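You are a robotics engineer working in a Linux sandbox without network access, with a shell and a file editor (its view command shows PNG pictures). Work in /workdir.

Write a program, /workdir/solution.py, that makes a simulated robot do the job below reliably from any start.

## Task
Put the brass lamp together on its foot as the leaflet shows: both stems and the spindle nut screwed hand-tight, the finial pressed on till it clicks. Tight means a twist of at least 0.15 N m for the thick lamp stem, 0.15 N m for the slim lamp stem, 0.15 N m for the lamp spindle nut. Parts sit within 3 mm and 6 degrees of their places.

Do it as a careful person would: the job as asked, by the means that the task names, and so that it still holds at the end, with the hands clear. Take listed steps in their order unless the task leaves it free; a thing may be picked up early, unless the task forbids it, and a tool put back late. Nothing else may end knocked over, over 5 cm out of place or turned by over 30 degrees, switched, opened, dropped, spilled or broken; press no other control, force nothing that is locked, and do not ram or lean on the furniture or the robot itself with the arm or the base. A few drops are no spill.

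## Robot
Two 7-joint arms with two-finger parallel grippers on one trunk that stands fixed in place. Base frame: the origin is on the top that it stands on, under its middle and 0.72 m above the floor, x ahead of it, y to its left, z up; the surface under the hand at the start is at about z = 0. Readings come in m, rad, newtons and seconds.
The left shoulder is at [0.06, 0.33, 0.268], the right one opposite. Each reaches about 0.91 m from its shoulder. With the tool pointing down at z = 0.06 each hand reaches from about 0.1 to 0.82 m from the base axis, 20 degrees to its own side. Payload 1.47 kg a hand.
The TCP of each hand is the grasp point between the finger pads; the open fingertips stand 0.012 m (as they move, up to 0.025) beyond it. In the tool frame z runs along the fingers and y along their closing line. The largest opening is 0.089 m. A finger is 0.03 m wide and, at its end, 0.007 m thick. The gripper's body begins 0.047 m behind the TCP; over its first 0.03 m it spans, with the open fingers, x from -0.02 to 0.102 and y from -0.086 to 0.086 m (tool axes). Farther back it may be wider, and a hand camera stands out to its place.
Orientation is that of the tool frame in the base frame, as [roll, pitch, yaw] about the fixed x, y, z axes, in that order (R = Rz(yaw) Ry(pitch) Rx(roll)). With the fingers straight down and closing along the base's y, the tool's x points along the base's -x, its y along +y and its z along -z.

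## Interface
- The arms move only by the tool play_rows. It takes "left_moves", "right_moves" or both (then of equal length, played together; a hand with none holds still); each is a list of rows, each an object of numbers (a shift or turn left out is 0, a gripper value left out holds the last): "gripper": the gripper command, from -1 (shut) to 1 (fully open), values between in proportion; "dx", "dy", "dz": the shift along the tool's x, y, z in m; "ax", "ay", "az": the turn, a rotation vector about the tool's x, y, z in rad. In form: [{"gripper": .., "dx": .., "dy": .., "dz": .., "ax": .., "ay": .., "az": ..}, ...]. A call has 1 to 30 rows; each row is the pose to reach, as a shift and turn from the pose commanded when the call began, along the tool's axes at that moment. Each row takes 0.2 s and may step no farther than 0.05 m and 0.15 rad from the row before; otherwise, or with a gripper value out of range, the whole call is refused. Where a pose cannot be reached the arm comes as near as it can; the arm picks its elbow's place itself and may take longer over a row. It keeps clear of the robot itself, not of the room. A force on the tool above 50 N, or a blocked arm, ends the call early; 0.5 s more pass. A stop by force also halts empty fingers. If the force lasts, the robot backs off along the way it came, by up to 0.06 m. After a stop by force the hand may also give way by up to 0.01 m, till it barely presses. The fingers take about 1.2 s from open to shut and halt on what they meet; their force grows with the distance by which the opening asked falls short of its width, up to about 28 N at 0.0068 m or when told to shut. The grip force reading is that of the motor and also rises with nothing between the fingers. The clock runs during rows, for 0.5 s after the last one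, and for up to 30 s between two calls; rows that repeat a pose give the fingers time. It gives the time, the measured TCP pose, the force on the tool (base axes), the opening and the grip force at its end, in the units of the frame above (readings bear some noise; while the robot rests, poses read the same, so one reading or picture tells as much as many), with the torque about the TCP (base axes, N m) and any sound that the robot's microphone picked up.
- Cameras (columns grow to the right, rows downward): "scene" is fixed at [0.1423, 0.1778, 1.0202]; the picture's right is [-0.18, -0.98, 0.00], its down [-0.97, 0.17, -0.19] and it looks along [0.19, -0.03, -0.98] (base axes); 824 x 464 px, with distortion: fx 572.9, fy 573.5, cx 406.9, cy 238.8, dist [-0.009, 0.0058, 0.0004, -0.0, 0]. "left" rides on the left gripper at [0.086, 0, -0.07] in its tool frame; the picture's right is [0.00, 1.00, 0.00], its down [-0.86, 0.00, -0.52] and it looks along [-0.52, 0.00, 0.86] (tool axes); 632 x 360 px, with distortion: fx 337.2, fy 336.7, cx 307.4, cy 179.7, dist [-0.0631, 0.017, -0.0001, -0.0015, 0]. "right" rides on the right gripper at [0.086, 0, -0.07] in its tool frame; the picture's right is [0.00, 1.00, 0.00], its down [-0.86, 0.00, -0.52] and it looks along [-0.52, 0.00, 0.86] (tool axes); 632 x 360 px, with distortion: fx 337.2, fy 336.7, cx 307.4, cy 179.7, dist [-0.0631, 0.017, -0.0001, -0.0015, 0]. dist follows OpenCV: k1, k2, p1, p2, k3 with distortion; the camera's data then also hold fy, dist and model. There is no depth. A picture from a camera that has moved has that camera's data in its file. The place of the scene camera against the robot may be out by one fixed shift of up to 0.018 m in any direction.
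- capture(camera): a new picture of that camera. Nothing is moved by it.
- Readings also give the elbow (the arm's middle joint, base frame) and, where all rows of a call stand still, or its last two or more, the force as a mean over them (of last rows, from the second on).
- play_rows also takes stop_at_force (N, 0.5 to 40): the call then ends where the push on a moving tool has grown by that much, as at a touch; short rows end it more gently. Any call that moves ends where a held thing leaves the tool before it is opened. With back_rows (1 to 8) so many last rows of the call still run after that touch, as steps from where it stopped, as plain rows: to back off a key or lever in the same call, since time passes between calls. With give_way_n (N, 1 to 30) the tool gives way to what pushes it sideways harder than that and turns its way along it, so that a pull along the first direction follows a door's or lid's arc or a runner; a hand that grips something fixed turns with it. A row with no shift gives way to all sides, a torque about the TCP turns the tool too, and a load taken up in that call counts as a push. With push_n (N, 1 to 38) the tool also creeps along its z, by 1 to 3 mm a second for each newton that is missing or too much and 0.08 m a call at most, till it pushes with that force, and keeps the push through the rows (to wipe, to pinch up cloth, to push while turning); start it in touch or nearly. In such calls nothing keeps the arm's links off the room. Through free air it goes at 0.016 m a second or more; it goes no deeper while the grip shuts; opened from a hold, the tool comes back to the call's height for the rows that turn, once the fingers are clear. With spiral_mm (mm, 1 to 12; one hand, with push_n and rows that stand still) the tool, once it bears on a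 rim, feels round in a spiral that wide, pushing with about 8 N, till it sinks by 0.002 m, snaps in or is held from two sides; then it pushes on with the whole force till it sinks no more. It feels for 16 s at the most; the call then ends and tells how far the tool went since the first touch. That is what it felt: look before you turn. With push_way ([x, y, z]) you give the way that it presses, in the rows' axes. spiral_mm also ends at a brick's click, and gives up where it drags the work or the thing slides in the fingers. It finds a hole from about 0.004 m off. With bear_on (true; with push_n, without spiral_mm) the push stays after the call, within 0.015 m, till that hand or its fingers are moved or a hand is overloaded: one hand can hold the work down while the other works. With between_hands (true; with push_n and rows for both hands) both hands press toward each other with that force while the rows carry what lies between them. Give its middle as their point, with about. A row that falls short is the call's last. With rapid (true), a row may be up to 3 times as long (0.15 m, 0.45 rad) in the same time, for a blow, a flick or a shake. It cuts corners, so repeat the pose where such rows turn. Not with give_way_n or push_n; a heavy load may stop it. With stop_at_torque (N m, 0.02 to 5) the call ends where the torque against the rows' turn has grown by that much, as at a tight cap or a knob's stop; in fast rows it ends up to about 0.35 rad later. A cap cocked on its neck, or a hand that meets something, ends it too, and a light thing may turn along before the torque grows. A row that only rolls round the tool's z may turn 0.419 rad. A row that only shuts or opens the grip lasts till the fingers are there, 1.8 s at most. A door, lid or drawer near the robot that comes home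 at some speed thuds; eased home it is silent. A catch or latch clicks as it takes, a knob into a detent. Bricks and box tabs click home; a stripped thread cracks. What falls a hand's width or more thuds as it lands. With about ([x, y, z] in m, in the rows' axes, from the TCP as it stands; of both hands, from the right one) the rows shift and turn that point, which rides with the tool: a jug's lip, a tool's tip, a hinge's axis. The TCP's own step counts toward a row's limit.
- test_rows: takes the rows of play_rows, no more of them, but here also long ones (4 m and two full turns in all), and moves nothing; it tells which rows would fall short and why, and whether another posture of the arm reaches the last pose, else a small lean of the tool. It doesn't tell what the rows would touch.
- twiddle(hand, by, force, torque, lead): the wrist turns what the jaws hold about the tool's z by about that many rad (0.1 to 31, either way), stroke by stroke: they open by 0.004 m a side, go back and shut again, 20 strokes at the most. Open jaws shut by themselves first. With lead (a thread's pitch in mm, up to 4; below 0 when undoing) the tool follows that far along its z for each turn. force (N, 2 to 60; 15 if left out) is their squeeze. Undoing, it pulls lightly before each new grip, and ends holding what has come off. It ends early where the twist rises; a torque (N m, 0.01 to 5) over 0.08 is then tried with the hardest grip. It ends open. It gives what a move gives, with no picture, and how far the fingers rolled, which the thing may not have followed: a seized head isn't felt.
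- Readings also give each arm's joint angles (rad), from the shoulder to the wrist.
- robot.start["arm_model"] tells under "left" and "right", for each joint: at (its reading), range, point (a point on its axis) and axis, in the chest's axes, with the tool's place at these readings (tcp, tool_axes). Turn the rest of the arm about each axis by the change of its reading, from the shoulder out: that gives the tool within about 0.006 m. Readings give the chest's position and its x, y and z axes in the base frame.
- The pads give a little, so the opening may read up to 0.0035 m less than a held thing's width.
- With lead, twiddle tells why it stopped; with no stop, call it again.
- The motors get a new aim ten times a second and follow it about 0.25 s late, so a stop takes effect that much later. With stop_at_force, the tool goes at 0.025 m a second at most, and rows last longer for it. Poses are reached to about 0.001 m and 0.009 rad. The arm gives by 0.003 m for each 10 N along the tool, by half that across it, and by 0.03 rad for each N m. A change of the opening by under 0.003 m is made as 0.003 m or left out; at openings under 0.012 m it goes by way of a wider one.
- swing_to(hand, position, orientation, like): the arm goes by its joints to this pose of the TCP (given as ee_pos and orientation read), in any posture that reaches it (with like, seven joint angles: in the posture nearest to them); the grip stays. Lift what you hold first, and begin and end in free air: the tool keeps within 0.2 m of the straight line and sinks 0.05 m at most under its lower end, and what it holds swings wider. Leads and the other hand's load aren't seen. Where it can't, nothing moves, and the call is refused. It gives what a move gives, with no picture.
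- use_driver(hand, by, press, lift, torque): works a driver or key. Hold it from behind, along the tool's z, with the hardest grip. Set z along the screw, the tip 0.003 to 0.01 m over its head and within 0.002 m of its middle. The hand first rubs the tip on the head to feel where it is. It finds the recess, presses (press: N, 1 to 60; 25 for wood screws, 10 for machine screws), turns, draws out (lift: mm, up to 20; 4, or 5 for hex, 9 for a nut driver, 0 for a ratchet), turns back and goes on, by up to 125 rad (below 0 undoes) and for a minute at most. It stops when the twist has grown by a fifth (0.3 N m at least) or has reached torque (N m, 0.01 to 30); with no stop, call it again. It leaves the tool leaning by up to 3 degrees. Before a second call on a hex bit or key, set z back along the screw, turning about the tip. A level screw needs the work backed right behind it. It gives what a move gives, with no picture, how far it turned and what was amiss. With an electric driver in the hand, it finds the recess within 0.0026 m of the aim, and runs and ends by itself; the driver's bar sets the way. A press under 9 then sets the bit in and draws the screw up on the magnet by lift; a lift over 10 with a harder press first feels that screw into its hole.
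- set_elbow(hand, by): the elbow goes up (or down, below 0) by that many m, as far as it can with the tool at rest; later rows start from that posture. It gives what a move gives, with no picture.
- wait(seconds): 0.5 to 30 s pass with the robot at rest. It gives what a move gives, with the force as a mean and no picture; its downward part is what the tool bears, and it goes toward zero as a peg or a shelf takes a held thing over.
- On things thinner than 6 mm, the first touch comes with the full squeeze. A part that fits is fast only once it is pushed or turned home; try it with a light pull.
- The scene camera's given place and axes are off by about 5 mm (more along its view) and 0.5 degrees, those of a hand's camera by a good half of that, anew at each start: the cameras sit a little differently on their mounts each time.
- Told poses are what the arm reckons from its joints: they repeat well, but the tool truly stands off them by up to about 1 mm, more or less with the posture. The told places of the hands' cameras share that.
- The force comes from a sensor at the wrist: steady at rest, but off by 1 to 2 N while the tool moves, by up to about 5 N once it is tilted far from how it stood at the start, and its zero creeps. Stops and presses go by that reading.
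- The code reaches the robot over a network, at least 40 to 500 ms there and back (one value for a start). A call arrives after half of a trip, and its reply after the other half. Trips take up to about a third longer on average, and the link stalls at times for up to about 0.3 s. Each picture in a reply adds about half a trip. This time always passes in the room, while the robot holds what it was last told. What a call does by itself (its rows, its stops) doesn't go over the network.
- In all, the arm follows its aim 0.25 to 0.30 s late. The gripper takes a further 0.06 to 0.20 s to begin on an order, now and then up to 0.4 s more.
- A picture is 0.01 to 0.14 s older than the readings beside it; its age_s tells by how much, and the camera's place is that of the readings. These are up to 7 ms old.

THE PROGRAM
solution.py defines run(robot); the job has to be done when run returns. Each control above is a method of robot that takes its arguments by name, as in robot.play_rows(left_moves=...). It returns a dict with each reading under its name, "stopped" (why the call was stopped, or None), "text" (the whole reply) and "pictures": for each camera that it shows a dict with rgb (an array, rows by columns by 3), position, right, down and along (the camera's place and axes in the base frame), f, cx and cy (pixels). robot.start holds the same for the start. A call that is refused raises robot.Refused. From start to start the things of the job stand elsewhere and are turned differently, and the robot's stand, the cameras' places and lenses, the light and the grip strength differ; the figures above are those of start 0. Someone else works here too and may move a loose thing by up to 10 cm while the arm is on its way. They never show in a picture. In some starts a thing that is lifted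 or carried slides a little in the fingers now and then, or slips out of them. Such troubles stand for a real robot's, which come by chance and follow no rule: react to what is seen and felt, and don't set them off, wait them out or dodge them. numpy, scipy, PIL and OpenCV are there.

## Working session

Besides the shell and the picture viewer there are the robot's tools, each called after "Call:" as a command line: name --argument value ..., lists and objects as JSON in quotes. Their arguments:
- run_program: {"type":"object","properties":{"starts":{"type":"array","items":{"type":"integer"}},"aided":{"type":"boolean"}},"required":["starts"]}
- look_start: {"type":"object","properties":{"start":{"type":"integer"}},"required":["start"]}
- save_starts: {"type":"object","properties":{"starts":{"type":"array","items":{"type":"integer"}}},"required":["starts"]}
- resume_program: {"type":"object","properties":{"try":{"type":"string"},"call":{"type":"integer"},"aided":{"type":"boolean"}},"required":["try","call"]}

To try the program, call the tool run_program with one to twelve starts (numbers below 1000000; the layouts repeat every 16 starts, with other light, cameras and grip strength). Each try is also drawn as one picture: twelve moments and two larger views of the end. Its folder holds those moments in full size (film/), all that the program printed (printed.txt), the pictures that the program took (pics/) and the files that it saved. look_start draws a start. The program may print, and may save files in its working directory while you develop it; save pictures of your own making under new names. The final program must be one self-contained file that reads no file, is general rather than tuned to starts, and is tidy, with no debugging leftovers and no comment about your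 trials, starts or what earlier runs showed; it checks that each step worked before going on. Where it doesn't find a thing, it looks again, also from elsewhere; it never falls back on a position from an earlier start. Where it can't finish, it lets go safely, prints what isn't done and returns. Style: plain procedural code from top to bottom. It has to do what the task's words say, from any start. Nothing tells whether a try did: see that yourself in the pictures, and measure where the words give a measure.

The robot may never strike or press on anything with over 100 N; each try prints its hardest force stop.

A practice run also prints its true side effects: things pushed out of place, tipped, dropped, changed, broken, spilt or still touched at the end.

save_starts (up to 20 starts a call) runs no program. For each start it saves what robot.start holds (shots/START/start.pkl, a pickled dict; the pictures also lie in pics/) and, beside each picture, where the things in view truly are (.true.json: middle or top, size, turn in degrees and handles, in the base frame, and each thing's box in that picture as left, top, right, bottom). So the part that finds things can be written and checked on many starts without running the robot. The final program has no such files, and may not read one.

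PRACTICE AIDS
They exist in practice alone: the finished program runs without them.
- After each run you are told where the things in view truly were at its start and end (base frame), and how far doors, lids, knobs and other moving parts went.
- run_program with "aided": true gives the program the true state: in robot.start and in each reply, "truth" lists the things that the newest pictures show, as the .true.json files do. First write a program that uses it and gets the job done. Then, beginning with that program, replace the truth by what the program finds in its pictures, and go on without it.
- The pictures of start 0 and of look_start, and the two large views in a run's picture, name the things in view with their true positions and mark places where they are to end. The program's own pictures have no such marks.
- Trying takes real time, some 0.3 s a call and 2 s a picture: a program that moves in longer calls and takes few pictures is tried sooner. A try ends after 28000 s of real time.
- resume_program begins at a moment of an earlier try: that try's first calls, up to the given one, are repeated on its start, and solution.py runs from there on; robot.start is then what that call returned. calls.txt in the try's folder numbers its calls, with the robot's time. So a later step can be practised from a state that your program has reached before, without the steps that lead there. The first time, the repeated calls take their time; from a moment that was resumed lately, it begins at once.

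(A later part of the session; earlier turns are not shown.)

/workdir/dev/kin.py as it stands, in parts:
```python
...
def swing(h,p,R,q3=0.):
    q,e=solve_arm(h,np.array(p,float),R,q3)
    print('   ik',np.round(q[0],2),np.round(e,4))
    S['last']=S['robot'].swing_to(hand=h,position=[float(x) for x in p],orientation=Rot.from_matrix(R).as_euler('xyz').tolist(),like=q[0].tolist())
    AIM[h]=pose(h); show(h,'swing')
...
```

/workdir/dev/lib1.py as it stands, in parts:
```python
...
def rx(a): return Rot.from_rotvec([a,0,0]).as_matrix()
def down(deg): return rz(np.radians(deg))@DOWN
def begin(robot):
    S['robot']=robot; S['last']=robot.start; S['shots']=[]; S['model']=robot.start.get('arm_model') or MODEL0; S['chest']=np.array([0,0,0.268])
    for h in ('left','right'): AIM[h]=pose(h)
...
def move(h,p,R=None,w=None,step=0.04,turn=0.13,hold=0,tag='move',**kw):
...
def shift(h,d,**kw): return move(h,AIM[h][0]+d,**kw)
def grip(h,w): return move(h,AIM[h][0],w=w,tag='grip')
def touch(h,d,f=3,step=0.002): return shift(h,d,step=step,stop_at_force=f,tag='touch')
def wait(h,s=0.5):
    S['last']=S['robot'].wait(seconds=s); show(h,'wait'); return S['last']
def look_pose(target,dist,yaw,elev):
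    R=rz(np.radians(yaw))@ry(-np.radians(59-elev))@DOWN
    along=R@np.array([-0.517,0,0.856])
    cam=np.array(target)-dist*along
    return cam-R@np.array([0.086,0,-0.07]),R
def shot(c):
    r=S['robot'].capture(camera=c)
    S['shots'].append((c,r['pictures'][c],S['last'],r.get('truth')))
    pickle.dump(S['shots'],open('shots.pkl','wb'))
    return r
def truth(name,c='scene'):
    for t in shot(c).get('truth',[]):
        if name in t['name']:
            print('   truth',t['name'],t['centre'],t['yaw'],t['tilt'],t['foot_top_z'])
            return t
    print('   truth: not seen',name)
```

```bash
cd /workdir; d=$(ls -d runs/* | tail -1); grep -v " move \| grip " $d/printed.txt | cut -c1-250; tail -6 $d/printed.txt
```

```text
   ik [ 0.5  -0.72  0.    2.44 -0.    1.42  0.15] [0.]
   3.6 r swing      [0.2997, -0.2001, 0.3004] [-3.141, -0.003, 0.351] F [-0.1, 0.0, 0.2] T [0.0, -0.01, 0.0] w 0.0887 0.1 q [0.5, -0.7, 0.0, 2.4, 0.0, 1.4, 0.1]
   ik [ 0.36 -0.29  0.    2.42 -0.    1.01  0.36] [0.]
   6.8 l swing      [0.4105, 0.1997, 0.1998] [3.14, 0.005, 0.0] F [-0.3, -0.1, 0.4] T [0.01, -0.03, 0.0] w 0.0887 0.0 q [0.3, -0.3, 0.0, 2.4, 0.0, 1.0, 0.3]
  14.9 l touch      [0.4102, 0.2006, 0.0271] [3.14, 0.0, 0.004] F [-0.3, -0.2, 0.5] T [0.05, -0.03, 0.02] w 0.0887 0.1 q [0.3, 0.1, 0.0, 2.6, -0.0, 0.4, 0.4] stopped in row 25 (left hand): the force on the tool changed by as much as was asked; the co
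  16.0 l wait       [0.4102, 0.2006, 0.0271] [3.14, 0.0, 0.004] F [-0.3, 0.0, 0.3] T [0.03, -0.03, 0.02] w 0.0887 0.0 q [0.3, 0.1, 0.0, 2.6, -0.0, 0.4, 0.4]
  22.1 l touch      [0.4102, 0.1995, 0.026] [-3.137, -0.002, 0.003] F [-0.4, 0.2, 0.7] T [-0.02, -0.04, 0.0] w 0.0748 0.0 q [0.3, 0.1, 0.0, 2.6, -0.0, 0.4, 0.4] stopped in row 16 (left hand): the force on the tool changed by as much as was asked; the
  23.2 l wait       [0.4104, 0.1994, 0.026] [-3.137, -0.004, 0.002] F [-0.4, 0.0, 0.3] T [0.0, -0.06, 0.0] w 0.0748 0.1 q [0.3, 0.1, 0.0, 2.6, -0.0, 0.4, 0.4]
  28.5 l touch      [0.4102, 0.2003, 0.0299] [-3.137, -0.004, 0.003] F [0.0, 0.1, 1.0] T [0.01, -0.01, 0.01] w 0.06 0.0 q [0.3, 0.1, 0.0, 2.6, -0.0, 0.4, 0.4] stopped in row 13 (left hand): the force on the tool changed by as much as was asked; the c
  29.6 l wait       [0.4102, 0.2003, 0.0299] [-3.137, -0.004, 0.003] F [0.0, 0.1, 0.9] T [0.0, -0.02, 0.01] w 0.06 0.1 q [0.3, 0.1, 0.0, 2.6, -0.0, 0.4, 0.4]
  34.5 l touch      [0.41, 0.2003, 0.0323] [-3.137, -0.004, 0.003] F [-0.2, 0.4, 0.9] T [-0.06, -0.01, 0.0] w 0.0449 0.1 q [0.3, 0.1, 0.0, 2.6, -0.0, 0.4, 0.4] stopped in row 10 (left hand): the force on the tool changed by as much as was asked; the 
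  35.6 l wait       [0.41, 0.2002, 0.0323] [-3.137, -0.004, 0.002] F [-0.2, 0.3, 0.7] T [-0.05, -0.02, 0.0] w 0.0449 0.1 q [0.3, 0.1, 0.0, 2.6, -0.0, 0.4, 0.4]
  40.1 l touch      [0.4097, 0.1996, 0.0337] [-3.137, -0.004, 0.003] F [0.1, 0.0, 0.8] T [0.01, -0.01, 0.0] w 0.0299 0.0 q [0.3, 0.1, 0.0, 2.6, -0.0, 0.4, 0.4] stopped in row 9 (left hand): the force on the tool changed by as much as was asked; the c
  41.2 l wait       [0.4097, 0.1995, 0.0337] [-3.137, -0.004, 0.002] F [-0.1, -0.2, 0.7] T [0.01, -0.02, 0.0] w 0.0299 0.1 q [0.3, 0.1, 0.0, 2.6, -0.0, 0.4, 0.4]
  45.7 l touch      [0.4099, 0.2003, 0.0341] [-3.137, -0.004, 0.003] F [-0.3, -0.2, 0.8] T [0.03, -0.04, 0.0] w 0.0148 0.1 q [0.3, 0.1, 0.0, 2.6, -0.0, 0.4, 0.4] stopped in row 8 (left hand): the force on the tool changed by as much as was asked; the
  46.8 l wait       [0.4099, 0.2003, 0.0341] [-3.137, -0.004, 0.003] F [-0.3, -0.2, 0.6] T [0.03, -0.04, 0.0] w 0.0148 0.0 q [0.3, 0.1, 0.0, 2.6, -0.0, 0.4, 0.4]
  51.4 l touch      [0.41, 0.2002, 0.033] [-3.137, -0.004, 0.003] F [0.0, 0.1, 1.1] T [-0.02, 0.01, 0.0] w 0.0 23.3 q [0.3, 0.1, 0.0, 2.6, -0.0, 0.4, 0.4] stopped in row 9 (left hand): the force on the tool changed by as much as was asked; the comman
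  52.6 l wait       [0.41, 0.2002, 0.033] [-3.137, -0.004, 0.002] F [0.1, 0.1, 1.0] T [-0.01, 0.03, 0.01] w 0.0 22.1 q [0.3, 0.1, 0.0, 2.6, -0.0, 0.4, 0.4]
   truth lamp drip dish [0.405, 0.303, 0.016] -167.0 0 [0.009, 0.023]
   truth lamp drip dish [0.405, 0.303, 0.016] -167.0 0 [0.009, 0.023]
  62.1 l touch      [0.4059, 0.3034, 0.039] [3.138, -0.004, 0.0] F [0.1, -0.3, 0.5] T [0.04, 0.01, 0.01] w 0.0 22.7 q [0.2, -0.0, -0.1, 2.7, 0.0, 0.4, 0.1] stopped in row 11 (left hand): the force on the tool changed by as much as was asked; the comm
  63.2 l wait       [0.4058, 0.3034, 0.039] [3.138, -0.004, 0.0] F [0.0, -0.1, 0.5] T [0.01, 0.0, 0.01] w 0.0 22.7 q [0.2, -0.0, -0.1, 2.7, 0.0, 0.4, 0.1]
  69.0 l touch      [0.4042, 0.3024, 0.0368] [3.14, -0.004, 0.0] F [0.0, -0.1, 1.0] T [0.02, 0.0, 0.0] w 0.0299 0.1 q [0.2, 0.0, -0.1, 2.7, 0.0, 0.4, 0.1] stopped in row 14 (left hand): the force on the tool changed by as much as was asked; the comma
  70.1 l wait       [0.4042, 0.3024, 0.0368] [3.138, -0.003, 0.0] F [0.1, -0.1, 0.9] T [0.03, 0.01, 0.01] w 0.0299 0.0 q [0.2, 0.0, -0.1, 2.7, 0.0, 0.4, 0.1]
  75.4 l touch      [0.4053, 0.3031, 0.0364] [3.14, -0.003, 0.0] F [0.0, -0.1, 1.0] T [0.01, 0.0, 0.0] w 0.036 0.0 q [0.2, 0.0, -0.1, 2.7, 0.0, 0.4, 0.1] stopped in row 14 (left hand): the force on the tool changed by as much as was asked; the comman
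  76.6 l wait       [0.4053, 0.3031, 0.0364] [3.138, -0.003, 0.0] F [-0.2, 0.0, 0.8] T [0.01, 0.0, 0.01] w 0.036 0.0 q [0.2, 0.0, -0.1, 2.7, 0.0, 0.4, 0.1]
  82.2 l touch      [0.4047, 0.3026, 0.0359] [3.14, -0.005, 0.0] F [0.0, 0.0, 1.0] T [0.01, 0.0, 0.01] w 0.0449 0.0 q [0.2, 0.0, -0.1, 2.7, 0.0, 0.4, 0.1] stopped in row 15 (left hand): the force on the tool changed by as much as was asked; the comma
  83.3 l wait       [0.4047, 0.3026, 0.0359] [3.138, -0.005, 0.0] F [0.0, -0.1, 0.8] T [0.02, 0.0, 0.01] w 0.0449 0.2 q [0.2, 0.0, -0.1, 2.7, 0.0, 0.4, 0.1]
  88.9 l touch      [0.405, 0.303, 0.0366] [3.14, 0.003, 0.0] F [-0.1, 0.0, 0.9] T [0.01, 0.01, 0.01] w 0.0308 0.0 q [0.2, 0.0, -0.1, 2.7, 0.0, 0.4, 0.1] stopped in row 14 (left hand): the force on the tool changed by as much as was asked; the comman
  94.9 l wait       [0.4057, 0.3034, 0.1189] [3.14, 0.003, 0.0] F [0.1, 0.0, 0.4] T [0.0, 0.0, 0.01] w 0.0 22.5 q [0.2, -0.2, -0.1, 2.6, -0.0, 0.7, 0.1]
   truth lamp drip dish [0.405, 0.3, 0.016] -167.0 0 [0.009, 0.023]
   ik [0.79 0.17 0.   2.21 1.44 0.56 1.15] [0.]
  97.6 r swing      [0.4048, 0.1167, 0.1706] [-3.14, 0.857, -1.571] F [-0.2, 0.1, 0.2] T [-0.03, -0.01, -0.03] w 0.0887 0.1 q [0.7, 0.2, 0.1, 2.2, 1.4, 0.5, 1.1]
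  91.3 l grip       [0.4056, 0.3033, 0.039] [3.14, 0.003, 0.0] F [-0.3, 0.0, 1.3] T [-0.02, -0.01, 0.01] w 0.0 21.8 q [0.2, 0.0, -0.1, 2.7, 0.0, 0.5, 0.1] stopped in row 1 (left hand): the held thing left the tool; the commanded pose is now the measured one
  93.8 l move       [0.4056, 0.3034, 0.1189] [3.14, 0.003, 0.0] F [0.2, 0.1, 0.4] T [-0.03, 0.02, 0.0] w 0.0 22.6 q [0.2, -0.2, -0.1, 2.6, -0.0, 0.7, 0.1]
  94.9 l wait       [0.4057, 0.3034, 0.1189] [3.14, 0.003, 0.0] F [0.1, 0.0, 0.4] T [0.0, 0.0, 0.01] w 0.0 22.5 q [0.2, -0.2, -0.1, 2.6, -0.0, 0.7, 0.1]
   truth lamp drip dish [0.405, 0.3, 0.016] -167.0 0 [0.009, 0.023]
   ik [0.79 0.17 0.   2.21 1.44 0.56 1.15] [0.]
  97.6 r swing      [0.4048, 0.1167, 0.1706] [-3.14, 0.857, -1.571] F [-0.2, 0.1, 0.2] T [-0.03, -0.01, -0.03] w 0.0887 0.1 q [0.7, 0.2, 0.1, 2.2, 1.4, 0.5, 1.1]
```

```bash
cd /workdir; cat dev/lib1.py dev/kin.py > solution.py; cat >> solution.py <<'EOF'
def run(robot):
    begin(robot)
    h='right'
    def side(c,d,yaw,el):
        p,R=look_pose(c,d,yaw,el)
        swing(h,p+[0,0,0.12],R); move(h,p,R); shot(h); shift(h,[0,0,0.12])
    grip(h,0.089)
    side([0.449,0.091,0.06],0.2,90,18)
    side([0.302,0.175,0.07],0.2,90,15)
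    swing('right',[0.3,-0.2,0.3],down(200))
    h='left'
    side([0.405,0.303,0.06],0.17,-120,22)
    side([0.209,0.319,0.06],0.16,180,22)
EOF
```

```text
(no output)
```

Call:
run_program --starts '[0]' --aided true

```text
start 0: the program ran to its end; ended at 27 s after 18 calls; force stops 0; side effects: none; picture: runs/007_start0/film.png
truly, at the start (base frame, m): lamp drip dish middle [0.405, 0.303, 0.016], turned -167.0 degrees; round lamp bead middle [0.209, 0.319, 0.019], turned -56.0 degrees; flat lamp collar middle [0.307, 0.335, 0.014], turned -90.0 degrees; spouted oil bowl middle [0.449, 0.091, 0.018], turned 143.0 degrees; thick lamp stem middle [0.305, 0.008, 0.025], turned 76.0 degrees; slim lamp stem middle [0.171, 0.146, 0.019], turned 81.0 degrees; lamp spindle nut middle [0.15, 0.228, 0.012], turned 136.0 degrees; pointed lamp finial middle [0.546, 0.328, 0.01], turned 56.0 degrees; mug middle [0.314, 0.532, 0.124], turned -114.0 degrees; mug middle [0.383, 0.525, 0.124], turned -128.0 degrees; tea cup middle [0.473, 0.531, 0.116], turned -97.0 degrees; paper napkin middle [0.325, 0.649, 0.092], its own corners [[0.257, 0.716, 0.117], [0.254, 0.581, 0.114], [0.404, 0.581, 0.088], [0.404, 0.717, 0.088]], 100% lying open; serving tray middle [0.45, 0.6, 0.1], turned -90.0 degrees; paper napkin middle [0.326, 0.649, 0.089], its own corners [[0.256, 0.716, 0.113], [0.254, 0.581, 0.111], [0.404, 0.581, 0.086], [0.404, 0.717, 0.086]], 100% lying open; paper napkin middle [0.325, 0.649, 0.088], its own corners [[0.256, 0.717, 0.112], [0.254, 0.581, 0.109], [0.404, 0.582, 0.085], [0.404, 0.718, 0.085]], 97% lying open; tea cup middle [0.547, 0.523, 0.116], turned -92.0 degrees
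truly, at the end (base frame, m): lamp drip dish middle [0.405, 0.303, 0.016], turned -167.0 degrees; round lamp bead middle [0.209, 0.319, 0.019], turned -56.0 degrees; flat lamp collar middle [0.307, 0.335, 0.014], turned -90.0 degrees; spouted oil bowl middle [0.449, 0.091, 0.018], turned 143.0 degrees; thick lamp stem middle [0.305, 0.008, 0.025], turned 76.0 degrees; slim lamp stem middle [0.171, 0.146, 0.019], turned 81.0 degrees; lamp spindle nut middle [0.15, 0.228, 0.012], turned 136.0 degrees; pointed lamp finial middle [0.546, 0.328, 0.01], turned 56.0 degrees; mug middle [0.314, 0.532, 0.124], turned -114.0 degrees; lamp foot middle [0.302, 0.175, 0.034], turned -90.0 degrees; mug middle [0.383, 0.525, 0.124], turned -128.0 degrees; blue polishing board middle [0.342, 0.175, 0.005], turned -90.0 degrees; saucer middle [0.275, -0.155, 0.009], turned -90.0 degrees; teaspoon middle [0.38, -0.16, 0.007], turned 93.0 degrees; milk jug middle [0.48, -0.25, 0.05], turned 60.0 degrees; saucer middle [0.275, -0.32, 0.009], turned -90.0 degrees
.3182] [3.14, 0.001, -3.141] F [0.0, -0.1, 0.1] T [0.02, -0.01, 0.0] w 0.0887 0.1 q [0.7, 0.0, 0.1, 1.7, -0.0, 1.4, -2.3]
   ik [ 0.53 -0.05  0.    2.22  0.91  0.8   1.5 ] [0.]
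   6.0 r swing      [0.4492, 0.011, 0.2449] [3.14, 0.715, -1.572] F [0.0, -0.5, 0.3] T [0.04, 0.01, -0.01] w 0.0887 0.0 q [0.5, -0.1, 0.0, 2.2, 0.9, 0.8, 1.5]
   7.2 r move       [0.4496, 0.0115, 0.1253] [-3.142, 0.717, -1.571] F [-0.1, -0.2, 0.5] T [-0.03, -0.02, -0.01] w 0.0887 0.3 q [0.5, 0.2, 0.0, 2.3, 1.2, 0.6, 1.1]
   8.7 r move       [0.4479, 0.0116, 0.2445] [3.141, 0.714, -1.573] F [-0.4, 0.3, 0.3] T [-0.05, -0.05, -0.05] w 0.0887 0.0 q [0.5, -0.1, 0.0, 2.2, 0.9, 0.8, 1.5]
   ik [ 0.97 -0.26  0.    2.48  1.04  0.47  1.7 ] [0.]
  10.8 r swing      [0.3022, 0.0923, 0.2502] [-3.136, 0.77, -1.565] F [-0.1, -0.1, 0.0] T [0.01, -0.01, -0.02] w 0.0887 0.0 q [0.9, -0.3, 0.0, 2.5, 1.0, 0.5, 1.7]
  12.1 r move       [0.3019, 0.0915, 0.1312] [3.14, 0.768, -1.571] F [-0.2, 0.1, 0.4] T [-0.04, -0.02, -0.02] w 0.0887 0.0 q [1.0, 0.0, 0.0, 2.5, 1.6, 0.4, 1.1]
  13.5 r move       [0.3018, 0.091, 0.2509] [-3.141, 0.764, -1.572] F [-0.3, -0.4, 0.1] T [0.03, -0.03, -0.03] w 0.0887 0.0 q [0.9, -0.3, 0.0, 2.5, 1.0, 0.5, 1.7]
   ik [ 0.5  -0.72  0.    2.44 -0.    1.42  0.15] [0.]
  16.9 r swing      [0.3003, -0.1996, 0.3001] [-3.14, -0.002, 0.349] F [-0.1, -0.2, -0.1] T [0.03, -0.02, 0.0] w 0.0887 0.2 q [0.5, -0.7, 0.0, 2.4, 0.0, 1.4, 0.1]
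   ik [-0.31  0.02  0.    2.02  0.42  1.6   0.64] [0.]
  19.9 l swing      [0.4289, 0.343, 0.2386] [3.142, 0.644, 1.049] F [-0.1, 0.4, 0.4] T [-0.08, -0.09, 0.06] w 0.0887 0.0 q [-0.5, 0.0, 0.2, 2.0, 0.4, 1.6, 0.6]
  21.1 l move       [0.4284, 0.3442, 0.1192] [-3.14, 0.642, 1.047] F [0.7, -0.4, 1.2] T [0.07, -0.13, -0.08] w 0.0887 0.0 q [-0.5, 0.2, 0.2, 2.2, 0.4, 1.3, 0.5]
  22.6 l move       [0.428, 0.3447, 0.2399] [3.141, 0.641, 1.049] F [0.0, -0.1, 0.3] T [-0.02, -0.08, 0.02] w 0.0887 0.0 q [-0.5, 0.0, 0.2, 2.0, 0.4, 1.6, 0.6]
   ik [ 0.03 -0.41  0.    2.43  0.02  1.76  0.03] [0.]
  24.2 l swing      [0.2462, 0.3186, 0.2359] [-3.14, 0.644, -0.002] F [-0.1, -0.1, 0.9] T [-0.04, -0.14, 0.05] w 0.0887 0.0 q [0.0, -0.4, 0.0, 2.4, 0.0, 1.8, 0.0]
  25.6 l move       [0.2466, 0.3192, 0.1144] [-3.14, 0.651, 0.002] F [-0.8, -0.1, 0.2] T [-0.06, -0.17, 0.07] w 0.0887 0.2 q [0.0, -0.2, 0.0, 2.6, 0.0, 1.4, 0.0]
  27.1 l move       [0.2472, 0.3188, 0.2346] [3.141, 0.642, 0.002] F [-0.3, 0.0, 0.1] T [-0.07, -0.13, 0.07] w 0.0887 0.0 q [0.0, -0.4, 0.0, 2.4, 0.0, 1.8, 0.0]
```

```bash
cd /workdir; d=$(ls -d runs/* | tail -1); cut -c1-250 $d/printed.txt | tail -12; python3 -c "
import cv2,numpy as np,pickle
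o=pickle.load(open('$d/shots.pkl','rb'))
ims=[cv2.resize(cv2.rotate(p['rgb'][:,:,::-1],cv2.ROTATE_180),None,fx=1.5,fy=1.5,interpolation=cv2.INTER_CUBIC) for c,p,l,t in o]
while len(ims)<4: ims.append(ims[0]*0)
cv2.imwrite('pics/z.png',np.vstack([np.hstack(ims[:2]),np.hstack(ims[2:])]))
"
```

```text
  12.1 r move       [0.3019, 0.0915, 0.1312] [3.14, 0.768, -1.571] F [-0.2, 0.1, 0.4] T [-0.04, -0.02, -0.02] w 0.0887 0.0 q [1.0, 0.0, 0.0, 2.5, 1.6, 0.4, 1.1]
  13.5 r move       [0.3018, 0.091, 0.2509] [-3.141, 0.764, -1.572] F [-0.3, -0.4, 0.1] T [0.03, -0.03, -0.03] w 0.0887 0.0 q [0.9, -0.3, 0.0, 2.5, 1.0, 0.5, 1.7]
   ik [ 0.5  -0.72  0.    2.44 -0.    1.42  0.15] [0.]
  16.9 r swing      [0.3003, -0.1996, 0.3001] [-3.14, -0.002, 0.349] F [-0.1, -0.2, -0.1] T [0.03, -0.02, 0.0] w 0.0887 0.2 q [0.5, -0.7, 0.0, 2.4, 0.0, 1.4, 0.1]
   ik [-0.31  0.02  0.    2.02  0.42  1.6   0.64] [0.]
  19.9 l swing      [0.4289, 0.343, 0.2386] [3.142, 0.644, 1.049] F [-0.1, 0.4, 0.4] T [-0.08, -0.09, 0.06] w 0.0887 0.0 q [-0.5, 0.0, 0.2, 2.0, 0.4, 1.6, 0.6]
  21.1 l move       [0.4284, 0.3442, 0.1192] [-3.14, 0.642, 1.047] F [0.7, -0.4, 1.2] T [0.07, -0.13, -0.08] w 0.0887 0.0 q [-0.5, 0.2, 0.2, 2.2, 0.4, 1.3, 0.5]
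  22.6 l move       [0.428, 0.3447, 0.2399] [3.141, 0.641, 1.049] F [0.0, -0.1, 0.3] T [-0.02, -0.08, 0.02] w 0.0887 0.0 q [-0.5, 0.0, 0.2, 2.0, 0.4, 1.6, 0.6]
   ik [ 0.03 -0.41  0.    2.43  0.02  1.76  0.03] [0.]
  24.2 l swing      [0.2462, 0.3186, 0.2359] [-3.14, 0.644, -0.002] F [-0.1, -0.1, 0.9] T [-0.04, -0.14, 0.05] w 0.0887 0.0 q [0.0, -0.4, 0.0, 2.4, 0.0, 1.8, 0.0]
  25.6 l move       [0.2466, 0.3192, 0.1144] [-3.14, 0.651, 0.002] F [-0.8, -0.1, 0.2] T [-0.06, -0.17, 0.07] w 0.0887 0.2 q [0.0, -0.2, 0.0, 2.6, 0.0, 1.4, 0.0]
  27.1 l move       [0.2472, 0.3188, 0.2346] [3.141, 0.642, 0.002] F [-0.3, 0.0, 0.1] T [-0.07, -0.13, 0.07] w 0.0887 0.0 q [0.0, -0.4, 0.0, 2.4, 0.0, 1.8, 0.0]
```

View /workdir/pics/z.png

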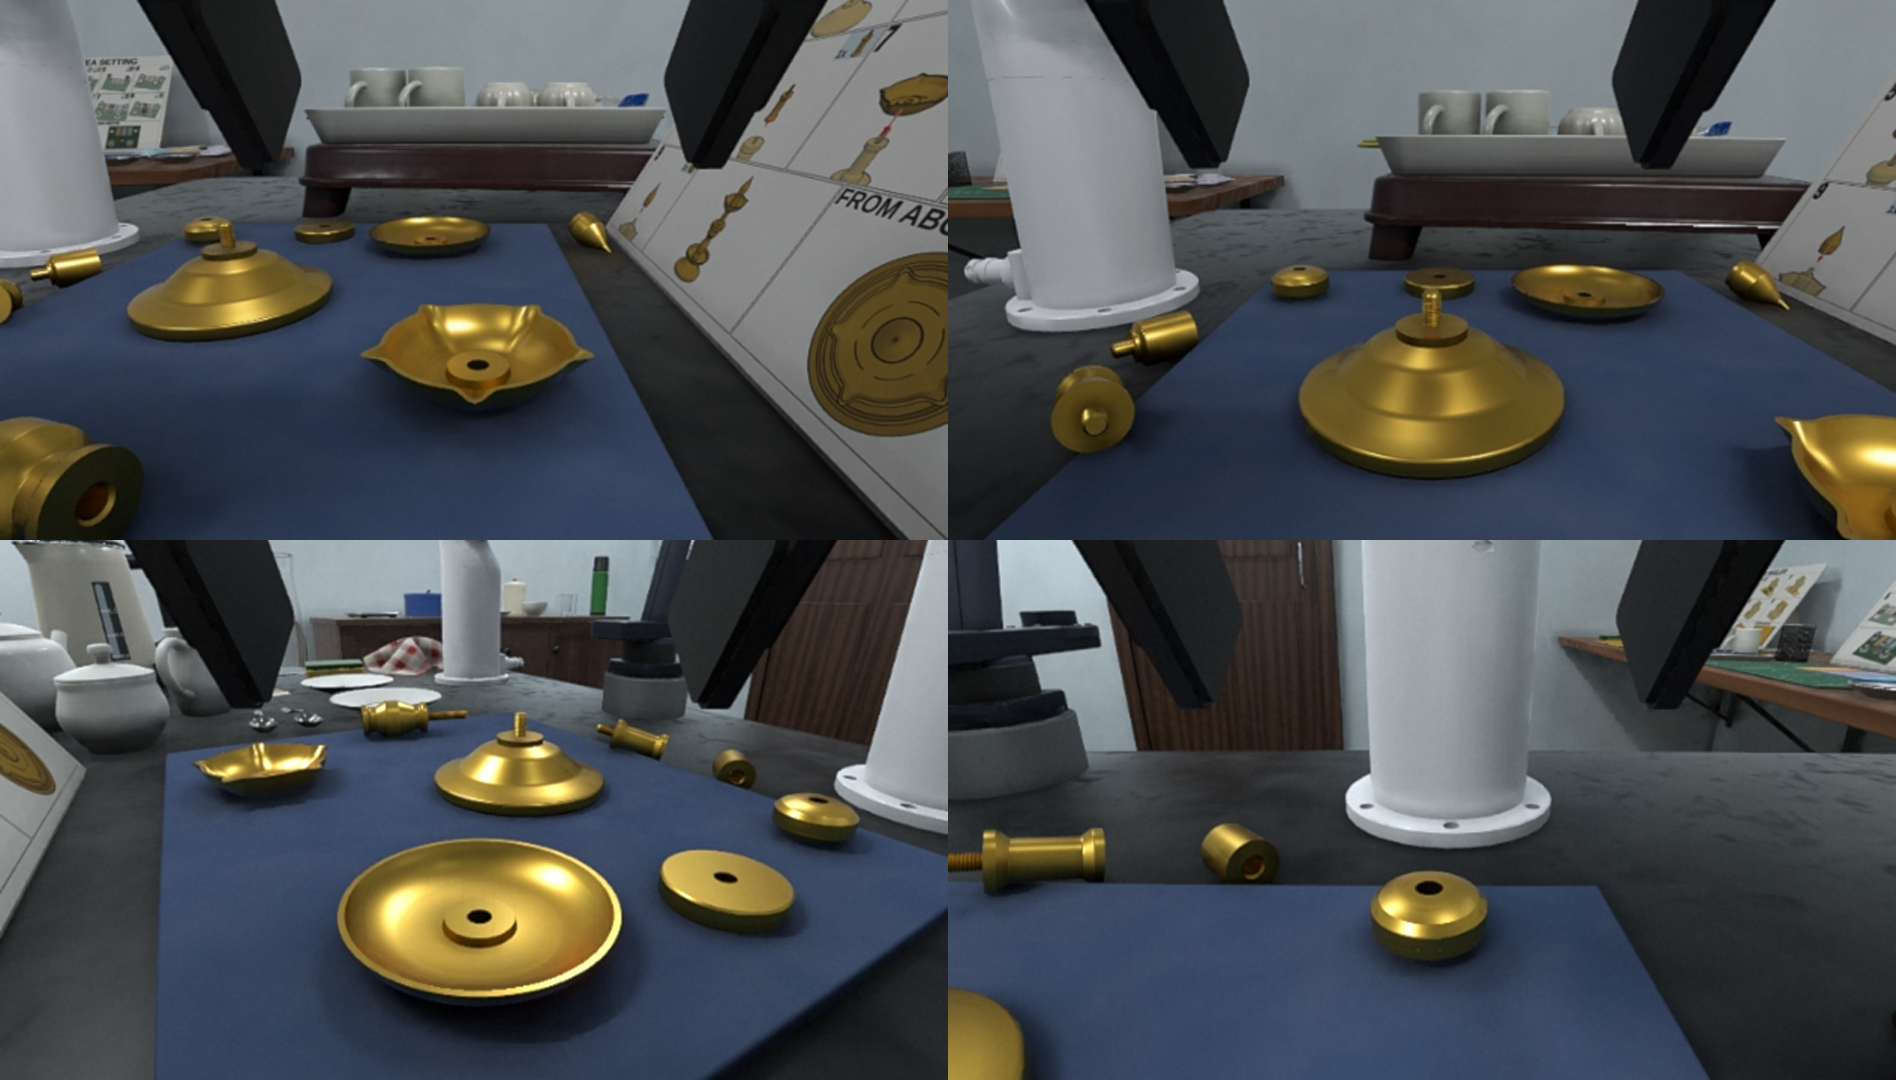

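```bash
cd /workdir; cat >> dev/lib1.py <<'EOF'
def reach(w): return 0.0251-0.055+np.sqrt(0.055**2-(w/2-0.008)**2)
EOF
cat dev/lib1.py dev/kin.py > solution.py; cat >> solution.py <<'EOF'
def run(robot):
    begin(robot)
    h='left'
    swing('right',[0.3,-0.2,0.3],down(200))
    swing(h,[0.405,0.3,0.12],down(180))
    move(h,[0.405,0.3,0.07],down(180))
    for w,press in [(0.0245,0),(0.023,0),(0.020,0),(0.023,4),(0.0,6)]:
        print('== hub',w,press)
        t=truth('dish','left'); c=np.array(t['centre'])
        move(h,[c[0],c[1],0.045],w=0.032); grip(h,0.032)
        touch(h,[0,0,-0.02],2,0.001)
        if press: move(h,AIM[h][0]-[0,0,0.0003*press])
        grip(h,w)
        shift(h,[0,0,0.02],step=0.005); wait(h)
        truth('dish','left')
        shift(h,[0,0,-0.018],step=0.005); grip(h,0.034); shift(h,[0,0,0.04])
    for tilt in [0,20,40]:
        print('== rim',tilt)
        t=truth('dish','left'); c=np.array(t['centre'])
        R=rx(np.radians(-tilt))@down(180)
        print(R[:,2])
        rim=np.array([c[0],c[1],0.022])+np.array([0,1,0])*0.048
        tip=rim+R[:,2]*(0.006 if tilt==0 else 0.008)
        p=tip-R[:,2]*0.0245
        move(h,p-R[:,2]*0.03,R,w=0.016); grip(h,0.016)
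        touch(h,R[:,2]*0.03,2,0.002)
        grip(h,0.0)
        truth('dish','left')
        shift(h,[0,0,0.04],step=0.005); wait(h)
        truth('dish','left')
        shift(h,[0,0,-0.038],step=0.005); grip(h,0.02); shift(h,[0,0,0.04])
EOF
```

```text
(no output)
```

Call:
run_program --starts '[0]' --aided true

```text
start 0: the program ran to its end; ended at 121 s after 96 calls; force stops 0; side effects: none; picture: runs/008_start0/film.png
truly, at the start (base frame, m): lamp drip dish middle [0.405, 0.303, 0.016], turned -167.0 degrees; round lamp bead middle [0.209, 0.319, 0.019], turned -56.0 degrees; flat lamp collar middle [0.307, 0.335, 0.014], turned -90.0 degrees; spouted oil bowl middle [0.449, 0.091, 0.018], turned 143.0 degrees; thick lamp stem middle [0.305, 0.008, 0.025], turned 76.0 degrees; slim lamp stem middle [0.171, 0.146, 0.019], turned 81.0 degrees; lamp spindle nut middle [0.15, 0.228, 0.012], turned 136.0 degrees; pointed lamp finial middle [0.546, 0.328, 0.01], turned 56.0 degrees; mug middle [0.314, 0.532, 0.124], turned -114.0 degrees; mug middle [0.383, 0.525, 0.124], turned -128.0 degrees; tea cup middle [0.473, 0.531, 0.116], turned -97.0 degrees; paper napkin middle [0.325, 0.649, 0.092], its own corners [[0.257, 0.716, 0.117], [0.254, 0.581, 0.114], [0.404, 0.581, 0.088], [0.404, 0.717, 0.088]], 100% lying open; serving tray middle [0.45, 0.6, 0.1], turned -90.0 degrees; paper napkin middle [0.326, 0.649, 0.089], its own corners [[0.256, 0.716, 0.113], [0.254, 0.581, 0.111], [0.404, 0.581, 0.086], [0.404, 0.717, 0.086]], 100% lying open; paper napkin middle [0.325, 0.649, 0.088], its own corners [[0.256, 0.717, 0.112], [0.254, 0.581, 0.109], [0.404, 0.582, 0.085], [0.404, 0.718, 0.085]], 97% lying open; tea cup middle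 [0.547, 0.523, 0.116], turned -92.0 degrees
truly, at the end (base frame, m): lamp drip dish middle [0.406, 0.312, 0.016], turned -167.0 degrees; round lamp bead middle [0.209, 0.319, 0.019], turned -56.0 degrees; flat lamp collar middle [0.307, 0.335, 0.014], turned -90.0 degrees; spouted oil bowl middle [0.449, 0.091, 0.018], turned 143.0 degrees; thick lamp stem middle [0.305, 0.008, 0.025], turned 76.0 degrees; slim lamp stem middle [0.171, 0.146, 0.019], turned 79.0 degrees; lamp spindle nut middle [0.15, 0.228, 0.012], turned 136.0 degrees; pointed lamp finial middle [0.546, 0.328, 0.01], turned 56.0 degrees; mug middle [0.386, 0.559, 0.124], turned -129.0 degrees; tea cup middle [0.476, 0.563, 0.116], turned -98.0 degrees; tea cup middle [0.55, 0.554, 0.116], turned -93.0 degrees; blue polishing board middle [0.342, 0.175, 0.005], turned -90.0 degrees; serving tray middle [0.455, 0.634, 0.1], turned -91.0 degrees; lamp foot middle [0.302, 0.175, 0.034], turned -90.0 degrees; low stool middle [0.477, 0.638, 0.04], turned -98.0 degrees; saucer middle [0.275, -0.155, 0.009], turned -90.0 degrees
.0] T [0.07, -0.02, 0.0] w 0.0056 27.3 q [-0.0, -0.1, -0.2, 2.6, 0.5, 0.8, -0.6]
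   truth lamp drip dish [0.405, 0.313, 0.047] -168.0 12 [0.028, 0.065]
 105.4 l move       [0.4054, 0.3627, 0.0404] [2.788, 0.004, 0.0] F [0.6, 1.0, 2.0] T [-0.15, 0.01, 0.02] w 0.006 27.1 q [-0.0, 0.1, -0.2, 2.6, 0.6, 0.7, -0.8]
 106.6 l grip       [0.4053, 0.3623, 0.0391] [2.796, 0.002, 0.001] F [0.1, 0.0, 0.9] T [0.02, 0.0, 0.0] w 0.0201 0.1 q [0.0, 0.1, -0.2, 2.6, 0.6, 0.7, -0.7]
 107.5 l move       [0.4049, 0.3629, 0.0797] [2.798, 0.0, 0.002] F [0.6, 0.0, 0.6] T [0.0, 0.07, -0.03] w 0.0201 0.1 q [-0.0, -0.1, -0.2, 2.6, 0.5, 0.8, -0.6]
== rim 40
   truth lamp drip dish [0.406, 0.312, 0.016] -167.0 0 [0.009, 0.023]
[ 0.         -0.64278761 -0.76604444]
 108.9 l move       [0.4079, 0.3888, 0.0609] [2.48, -0.011, -0.002] F [-1.8, -5.9, 10.8] T [1.46, -0.18, 0.15] w 0.016 0.0 q [-0.1, 0.2, -0.3, 2.4, 0.8, 1.0, -1.1]
 109.8 l grip       [0.408, 0.3889, 0.0607] [2.48, -0.011, -0.002] F [-1.0, -5.1, 9.9] T [1.31, -0.15, 0.07] w 0.016 0.0 q [-0.1, 0.2, -0.3, 2.4, 0.8, 1.0, -1.1]
 110.9 l touch      [0.4083, 0.3892, 0.0607] [2.486, -0.012, -0.002] F [0.4, 0.0, 0.5] T [-0.01, 0.01, -0.03] w 0.016 0.1 q [-0.1, 0.2, -0.3, 2.4, 0.8, 1.0, -1.1] stopped in row 2 (left hand): the force on the tool changed by as much as was asked; the commanded pose now lies on the row's line, as far along as the tool got
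 112.2 l grip       [0.4081, 0.3891, 0.0606] [2.482, -0.01, -0.001] F [0.4, -0.1, 0.4] T [0.01, 0.01, -0.04] w 0.0 23.1 q [-0.1, 0.2, -0.3, 2.4, 0.8, 1.0, -1.1]
   truth lamp drip dish [0.406, 0.312, 0.016] -167.0 0 [0.009, 0.023]
 114.6 l move       [0.4077, 0.389, 0.1007] [2.482, -0.012, -0.001] F [0.1, 0.0, 0.6] T [0.01, -0.03, 0.0] w 0.0 22.4 q [-0.1, 0.1, -0.4, 2.4, 0.7, 1.1, -1.0]
 115.7 l wait       [0.4078, 0.389, 0.1005] [2.482, -0.01, -0.001] F [0.1, 0.0, 0.5] T [0.0, -0.03, 0.0] w 0.0 23.1 q [-0.1, 0.1, -0.4, 2.4, 0.7, 1.1, -1.0]
   truth lamp drip dish [0.406, 0.312, 0.016] -167.0 0 [0.009, 0.023]
 118.2 l move       [0.4079, 0.3888, 0.0631] [2.482, -0.01, -0.001] F [0.3, 0.0, 0.6] T [0.01, 0.01, -0.03] w 0.0 22.4 q [-0.1, 0.2, -0.3, 2.4, 0.8, 1.1, -1.0]
 119.4 l grip       [0.4079, 0.3888, 0.0631] [2.482, -0.01, -0.001] F [0.4, -0.1, 0.6] T [0.01, 0.01, -0.03] w 0.0201 0.0 q [-0.1, 0.2, -0.3, 2.4, 0.8, 1.1, -1.0]
 120.5 l move       [0.4076, 0.3891, 0.1027] [2.482, -0.012, -0.001] F [0.1, 0.4, 0.6] T [-0.05, -0.02, -0.01] w 0.0201 0.0 q [-0.1, 0.1, -0.4, 2.4, 0.7, 1.1, -0.9]
```

```bash
cd /workdir; d=$(ls -d runs/* | tail -1); grep -v " move " $d/printed.txt | sed 's/q \[[^]]*\]//' | cut -c1-200
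```

```text
   ik [ 0.5  -0.72  0.    2.44 -0.    1.42  0.15] [0.]
   3.6 r swing      [0.3002, -0.2004, 0.2996] [-3.14, 0.0, 0.347] F [-0.3, -0.2, 0.2] T [0.04, -0.04, 0.0] w 0.0887 0.1 
   ik [ 0.09 -0.24  0.    2.64 -0.    0.75  0.09] [0.]
   7.1 l swing      [0.4047, 0.2996, 0.1196] [-3.138, 0.003, 0.0] F [-0.4, -0.2, 0.2] T [0.03, -0.05, 0.0] w 0.0887 0.0 
== hub 0.0245 0
   truth lamp drip dish [0.405, 0.303, 0.016] -167.0 0 [0.009, 0.023]
  10.6 l grip       [0.4051, 0.303, 0.0452] [3.136, 0.002, 0.002] F [0.1, -0.1, 0.5] T [0.01, 0.02, 0.0] w 0.0316 0.1 
  13.5 l touch      [0.4052, 0.303, 0.0366] [3.138, 0.002, 0.002] F [0.2, -0.2, 0.8] T [0.03, -0.02, 0.0] w 0.0316 0.0  stopped in row 11 (left hand): the force on the tool changed by as much as was a
  15.3 l grip       [0.4051, 0.303, 0.0368] [3.138, 0.0, 0.002] F [-0.2, -0.5, 0.8] T [-0.03, 0.01, 0.0] w 0.0269 16.5 
  17.9 l wait       [0.4052, 0.3031, 0.0563] [3.138, 0.002, 0.002] F [-0.1, 0.1, -1.5] T [-0.02, -0.02, -0.01] w 0.0269 16.6 
   truth lamp drip dish [0.405, 0.304, 0.036] -167.0 0 [0.029, 0.043]
  21.1 l grip       [0.4054, 0.3029, 0.0382] [3.138, 0.002, 0.002] F [-0.1, 0.0, 0.3] T [-0.01, -0.02, 0.0] w 0.0337 0.1 
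== hub 0.023 0
   truth lamp drip dish [0.406, 0.303, 0.016] -167.0 0 [0.009, 0.023]
  24.1 l grip       [0.406, 0.3032, 0.0451] [3.138, -0.004, 0.002] F [-0.4, 0.3, 0.6] T [-0.06, -0.06, 0.0] w 0.0337 0.0 
  26.9 l touch      [0.4061, 0.303, 0.0366] [3.138, -0.002, 0.002] F [0.4, 0.0, 0.9] T [0.01, 0.02, 0.0] w 0.0337 0.1  stopped in row 11 (left hand): the force on the tool changed by as much as was as
  29.1 l grip       [0.4062, 0.3032, 0.037] [3.14, -0.002, 0.002] F [0.1, -0.3, 0.7] T [-0.02, -0.01, 0.01] w 0.0269 16.4 
  31.7 l wait       [0.406, 0.3031, 0.0561] [3.14, -0.002, 0.002] F [0.1, 0.2, -1.5] T [-0.04, 0.01, 0.0] w 0.0269 16.6 
   truth lamp drip dish [0.406, 0.304, 0.035] -167.0 0 [0.028, 0.042]
  34.7 l grip       [0.4063, 0.303, 0.0382] [3.14, -0.002, 0.002] F [-0.1, 0.0, 0.3] T [0.01, -0.03, 0.01] w 0.0337 0.0 
== hub 0.02 0
   truth lamp drip dish [0.406, 0.304, 0.016] -168.0 0 [0.009, 0.023]
  37.7 l grip       [0.4056, 0.3044, 0.0449] [3.14, -0.002, 0.002] F [0.1, -0.3, 0.7] T [0.05, 0.02, 0.0] w 0.0337 0.1 
  40.5 l touch      [0.4069, 0.3043, 0.0364] [3.14, -0.002, 0.002] F [0.1, -0.1, 0.9] T [0.01, 0.03, 0.01] w 0.0337 0.1  stopped in row 11 (left hand): the force on the tool changed by as much as was 
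  42.5 l grip       [0.4059, 0.3047, 0.0368] [3.14, -0.002, 0.002] F [0.8, 0.1, 0.3] T [-0.02, 0.02, 0.03] w 0.0269 26.9 
  45.3 l wait       [0.4062, 0.3044, 0.0565] [3.14, -0.002, 0.002] F [-0.1, 0.0, -1.3] T [0.0, -0.02, 0.0] w 0.0269 27.6 
   truth lamp drip dish [0.405, 0.305, 0.036] -167.0 0 [0.029, 0.043]
  48.0 l grip       [0.4068, 0.3046, 0.0384] [3.14, -0.002, 0.002] F [-0.1, 0.3, 0.4] T [-0.04, -0.02, 0.0] w 0.0343 0.0 
== hub 0.023 4
   truth lamp drip dish [0.406, 0.305, 0.016] -168.0 0 [0.009, 0.023]
  50.8 l grip       [0.4048, 0.3047, 0.0452] [3.14, -0.002, 0.002] F [-0.1, 0.0, 0.3] T [-0.01, -0.02, 0.01] w 0.0313 0.0 
  53.6 l touch      [0.4055, 0.3047, 0.0364] [3.14, -0.002, 0.002] F [0.0, -0.2, 1.1] T [0.04, 0.02, 0.0] w 0.0313 0.0  stopped in row 11 (left hand): the force on the tool changed by as much as was a
  56.2 l grip       [0.4056, 0.3047, 0.0367] [-3.141, -0.005, 0.002] F [1.0, -0.6, 3.0] T [0.02, -0.05, -0.01] w 0.0269 16.6 
  58.8 l wait       [0.4048, 0.3047, 0.0548] [-3.141, -0.003, 0.002] F [0.3, 0.1, -1.2] T [-0.02, 0.04, 0.0] w 0.0269 16.5 
   truth lamp drip dish [0.405, 0.305, 0.034] -167.0 0 [0.027, 0.041]
  61.5 l grip       [0.4052, 0.305, 0.0375] [-3.141, -0.003, 0.002] F [0.1, -0.1, 0.3] T [0.01, 0.01, 0.0] w 0.0337 0.0 
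== hub 0.0 6
   truth lamp drip dish [0.405, 0.305, 0.016] -168.0 0 [0.009, 0.023]
  64.3 l grip       [0.4045, 0.3054, 0.0455] [-3.142, -0.003, 0.001] F [0.1, 0.0, 0.5] T [0.0, 0.01, 0.0] w 0.0337 0.1 
  67.0 l touch      [0.405, 0.3052, 0.0369] [-3.142, -0.003, 0.001] F [0.6, -0.1, 1.1] T [-0.01, -0.02, -0.02] w 0.0269 11.5  stopped in row 11 (left hand): the force on the tool changed by as much as
  69.5 l grip       [0.4049, 0.3052, 0.0369] [-3.142, -0.002, 0.001] F [0.6, 0.5, 0.9] T [0.03, 0.01, 0.0] w 0.0269 27.8 
  72.1 l wait       [0.4052, 0.3051, 0.0568] [-3.142, -0.002, 0.001] F [0.2, 0.1, -1.0] T [-0.01, 0.03, 0.0] w 0.0269 27.8 
   truth lamp drip dish [0.405, 0.306, 0.036] -167.0 0 [0.029, 0.043]
  74.8 l grip       [0.4054, 0.3053, 0.0387] [-3.142, -0.002, 0.001] F [0.0, 0.0, 0.3] T [0.0, -0.01, 0.01] w 0.0343 0.0 
== rim 0
   truth lamp drip dish [0.405, 0.306, 0.016] -168.0 0 [0.009, 0.023]
[ 0.  0. -1.]
  78.0 l grip       [0.4043, 0.3542, 0.0703] [-3.142, -0.002, 0.001] F [0.1, 0.2, 0.2] T [-0.03, 0.01, 0.01] w 0.0163 0.1 
  82.0 l touch      [0.4052, 0.354, 0.0416] [-3.142, -0.002, 0.001] F [0.0, 0.0, 0.9] T [-0.02, 0.0, 0.01] w 0.0163 0.0  stopped in row 15 (left hand): the force on the tool changed by as much as was 
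  83.4 l grip       [0.4054, 0.3535, 0.0422] [3.136, -0.002, 0.002] F [0.3, -0.6, 2.4] T [-0.2, 0.0, 0.0] w 0.0071 27.9 
   truth lamp drip dish [0.406, 0.309, 0.016] -167.0 0 [0.009, 0.023]
  87.2 l wait       [0.4054, 0.3541, 0.082] [-3.141, -0.002, 0.002] F [0.0, 0.1, -0.5] T [0.0, -0.04, 0.01] w 0.0048 27.1 
   truth lamp drip dish [0.406, 0.318, 0.032] -169.0 30 [-0.003, 0.068]
  90.9 l grip       [0.4051, 0.354, 0.0436] [-3.141, 0.003, 0.002] F [0.3, 0.3, 0.4] T [-0.05, 0.02, 0.01] w 0.0201 0.1 
== rim 20
   truth lamp drip dish [0.405, 0.309, 0.016] -168.0 0 [0.009, 0.023]
[ 0.         -0.34202014 -0.93969262]
  94.2 l grip       [0.4051, 0.3727, 0.066] [2.796, 0.004, 0.0] F [0.1, -0.6, 0.4] T [0.08, -0.01, -0.01] w 0.016 0.0 
  97.8 l touch      [0.4051, 0.3628, 0.0374] [2.796, 0.004, 0.0] F [0.1, 0.0, 0.3] T [-0.01, -0.02, 0.0] w 0.016 0.0 
  99.3 l grip       [0.4054, 0.3626, 0.0383] [2.793, 0.003, 0.0] F [0.3, -1.7, 3.1] T [-0.11, -0.01, 0.0] w 0.006 27.9 
   truth lamp drip dish [0.406, 0.312, 0.016] -168.0 0 [0.009, 0.023]
 102.9 l wait       [0.4052, 0.3627, 0.0775] [2.794, 0.004, 0.0] F [0.0, 0.2, -1.0] T [0.07, -0.02, 0.0] w 0.0056 27.3 
   truth lamp drip dish [0.405, 0.313, 0.047] -168.0 12 [0.028, 0.065]
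 106.6 l grip       [0.4053, 0.3623, 0.0391] [2.796, 0.002, 0.001] F [0.1, 0.0, 0.9] T [0.02, 0.0, 0.0] w 0.0201 0.1 
== rim 40
   truth lamp drip dish [0.406, 0.312, 0.016] -167.0 0 [0.009, 0.023]
[ 0.         -0.64278761 -0.76604444]
 109.8 l grip       [0.408, 0.3889, 0.0607] [2.48, -0.011, -0.002] F [-1.0, -5.1, 9.9] T [1.31, -0.15, 0.07] w 0.016 0.0 
 110.9 l touch      [0.4083, 0.3892, 0.0607] [2.486, -0.012, -0.002] F [0.4, 0.0, 0.5] T [-0.01, 0.01, -0.03] w 0.016 0.1  stopped in row 2 (left hand): the force on the tool changed by as much as was
 112.2 l grip       [0.4081, 0.3891, 0.0606] [2.482, -0.01, -0.001] F [0.4, -0.1, 0.4] T [0.01, 0.01, -0.04] w 0.0 23.1 
   truth lamp drip dish [0.406, 0.312, 0.016] -167.0 0 [0.009, 0.023]
 115.7 l wait       [0.4078, 0.389, 0.1005] [2.482, -0.01, -0.001] F [0.1, 0.0, 0.5] T [0.0, -0.03, 0.0] w 0.0 23.1 
   truth lamp drip dish [0.406, 0.312, 0.016] -167.0 0 [0.009, 0.023]
 119.4 l grip       [0.4079, 0.3888, 0.0631] [2.482, -0.01, -0.001] F [0.4, -0.1, 0.6] T [0.01, 0.01, -0.03] w 0.0201 0.0 
```

```bash
cd /workdir; cat dev/lib1.py dev/kin.py > solution.py; cat >> solution.py <<'EOF'
def run(robot):
    begin(robot)
    h='left'
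    F=np.array([0.302,0.175])
    swing('right',[0.3,-0.25,0.3],down(200))
    swing(h,[0.405,0.3,0.12],down(180))
    move(h,[0.405,0.3,0.07],down(180))
    t=truth('dish','left'); c=np.array(t['centre'])
    move(h,[c[0],c[1],0.045],w=0.033); grip(h,0.033)
    touch(h,[0,0,-0.02],2,0.001)
    grip(h,0.023); grip(h,0.019)
    shift(h,[0,0,0.07],step=0.01)
    move(h,[*F,0.095],down(160),step=0.02)
    t=truth('dish','left')
    shift(h,[*(F-t['centre'][:2]),0]); truth('dish','left')
    touch(h,[0,0,-0.04],3,0.002); truth('dish','left'); truth('foot','left')
    grip(h,0.034); shift(h,[0,0,0.08]); truth('dish','left')
    # thick stem
    t=truth('thick','scene')
    swing(h,[0.305,0.008,0.2],down(166))
    t=truth('thick','left'); c=np.array(t['centre']); az=np.radians(t['yaw']+90)
    a=np.array([np.cos(az),np.sin(az),0]); Z=np.array([0,0,1.]); b=c-0.048*a
    th=np.radians(28)
    x=a*np.cos(th)-Z*np.sin(th); z=-a*np.sin(th)-Z*np.cos(th); R=np.stack([x,np.cross(z,x),z],1)
    corner=b+a*0.040-Z*0.0135
    p=corner-x*0.015-z*0.0245
    swing(h,p+[0,0,0.12],R); grip(h,0.055)
    move(h,p,R,step=0.02); grip(h,0.03); grip(h,0)
    shift(h,[0,0,0.1],step=0.02); wait(h); truth('thick','left')
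    bl=R.T@(b-p); al=R.T@a
    # stand it
    hd=np.radians(250); d=np.array([np.cos(hd),np.sin(hd),0])
    x=Z*np.cos(th)+d*np.sin(th); z=-Z*np.sin(th)+d*np.cos(th); R2=np.stack([x,np.cross(z,x),z],1)
    spot=np.array([0.40,0.0,0.009])
    p=spot-R2@bl
    swing(h,p+[0,0,0.12],R2); truth('thick','left')
    move(h,p+[0,0,0.008],R2,step=0.02); touch(h,[0,0,-0.015],3,0.001); truth('thick','left')
    grip(h,0.06); truth('thick','left')
    shift(h,-R2[:,2]*0.05+[0,0,0.02]); shift(h,[0,0,0.1])
    swing(h,[0.4,0,0.2],down(140)); truth('thick','left')
EOF
```

```text
(no output)
```

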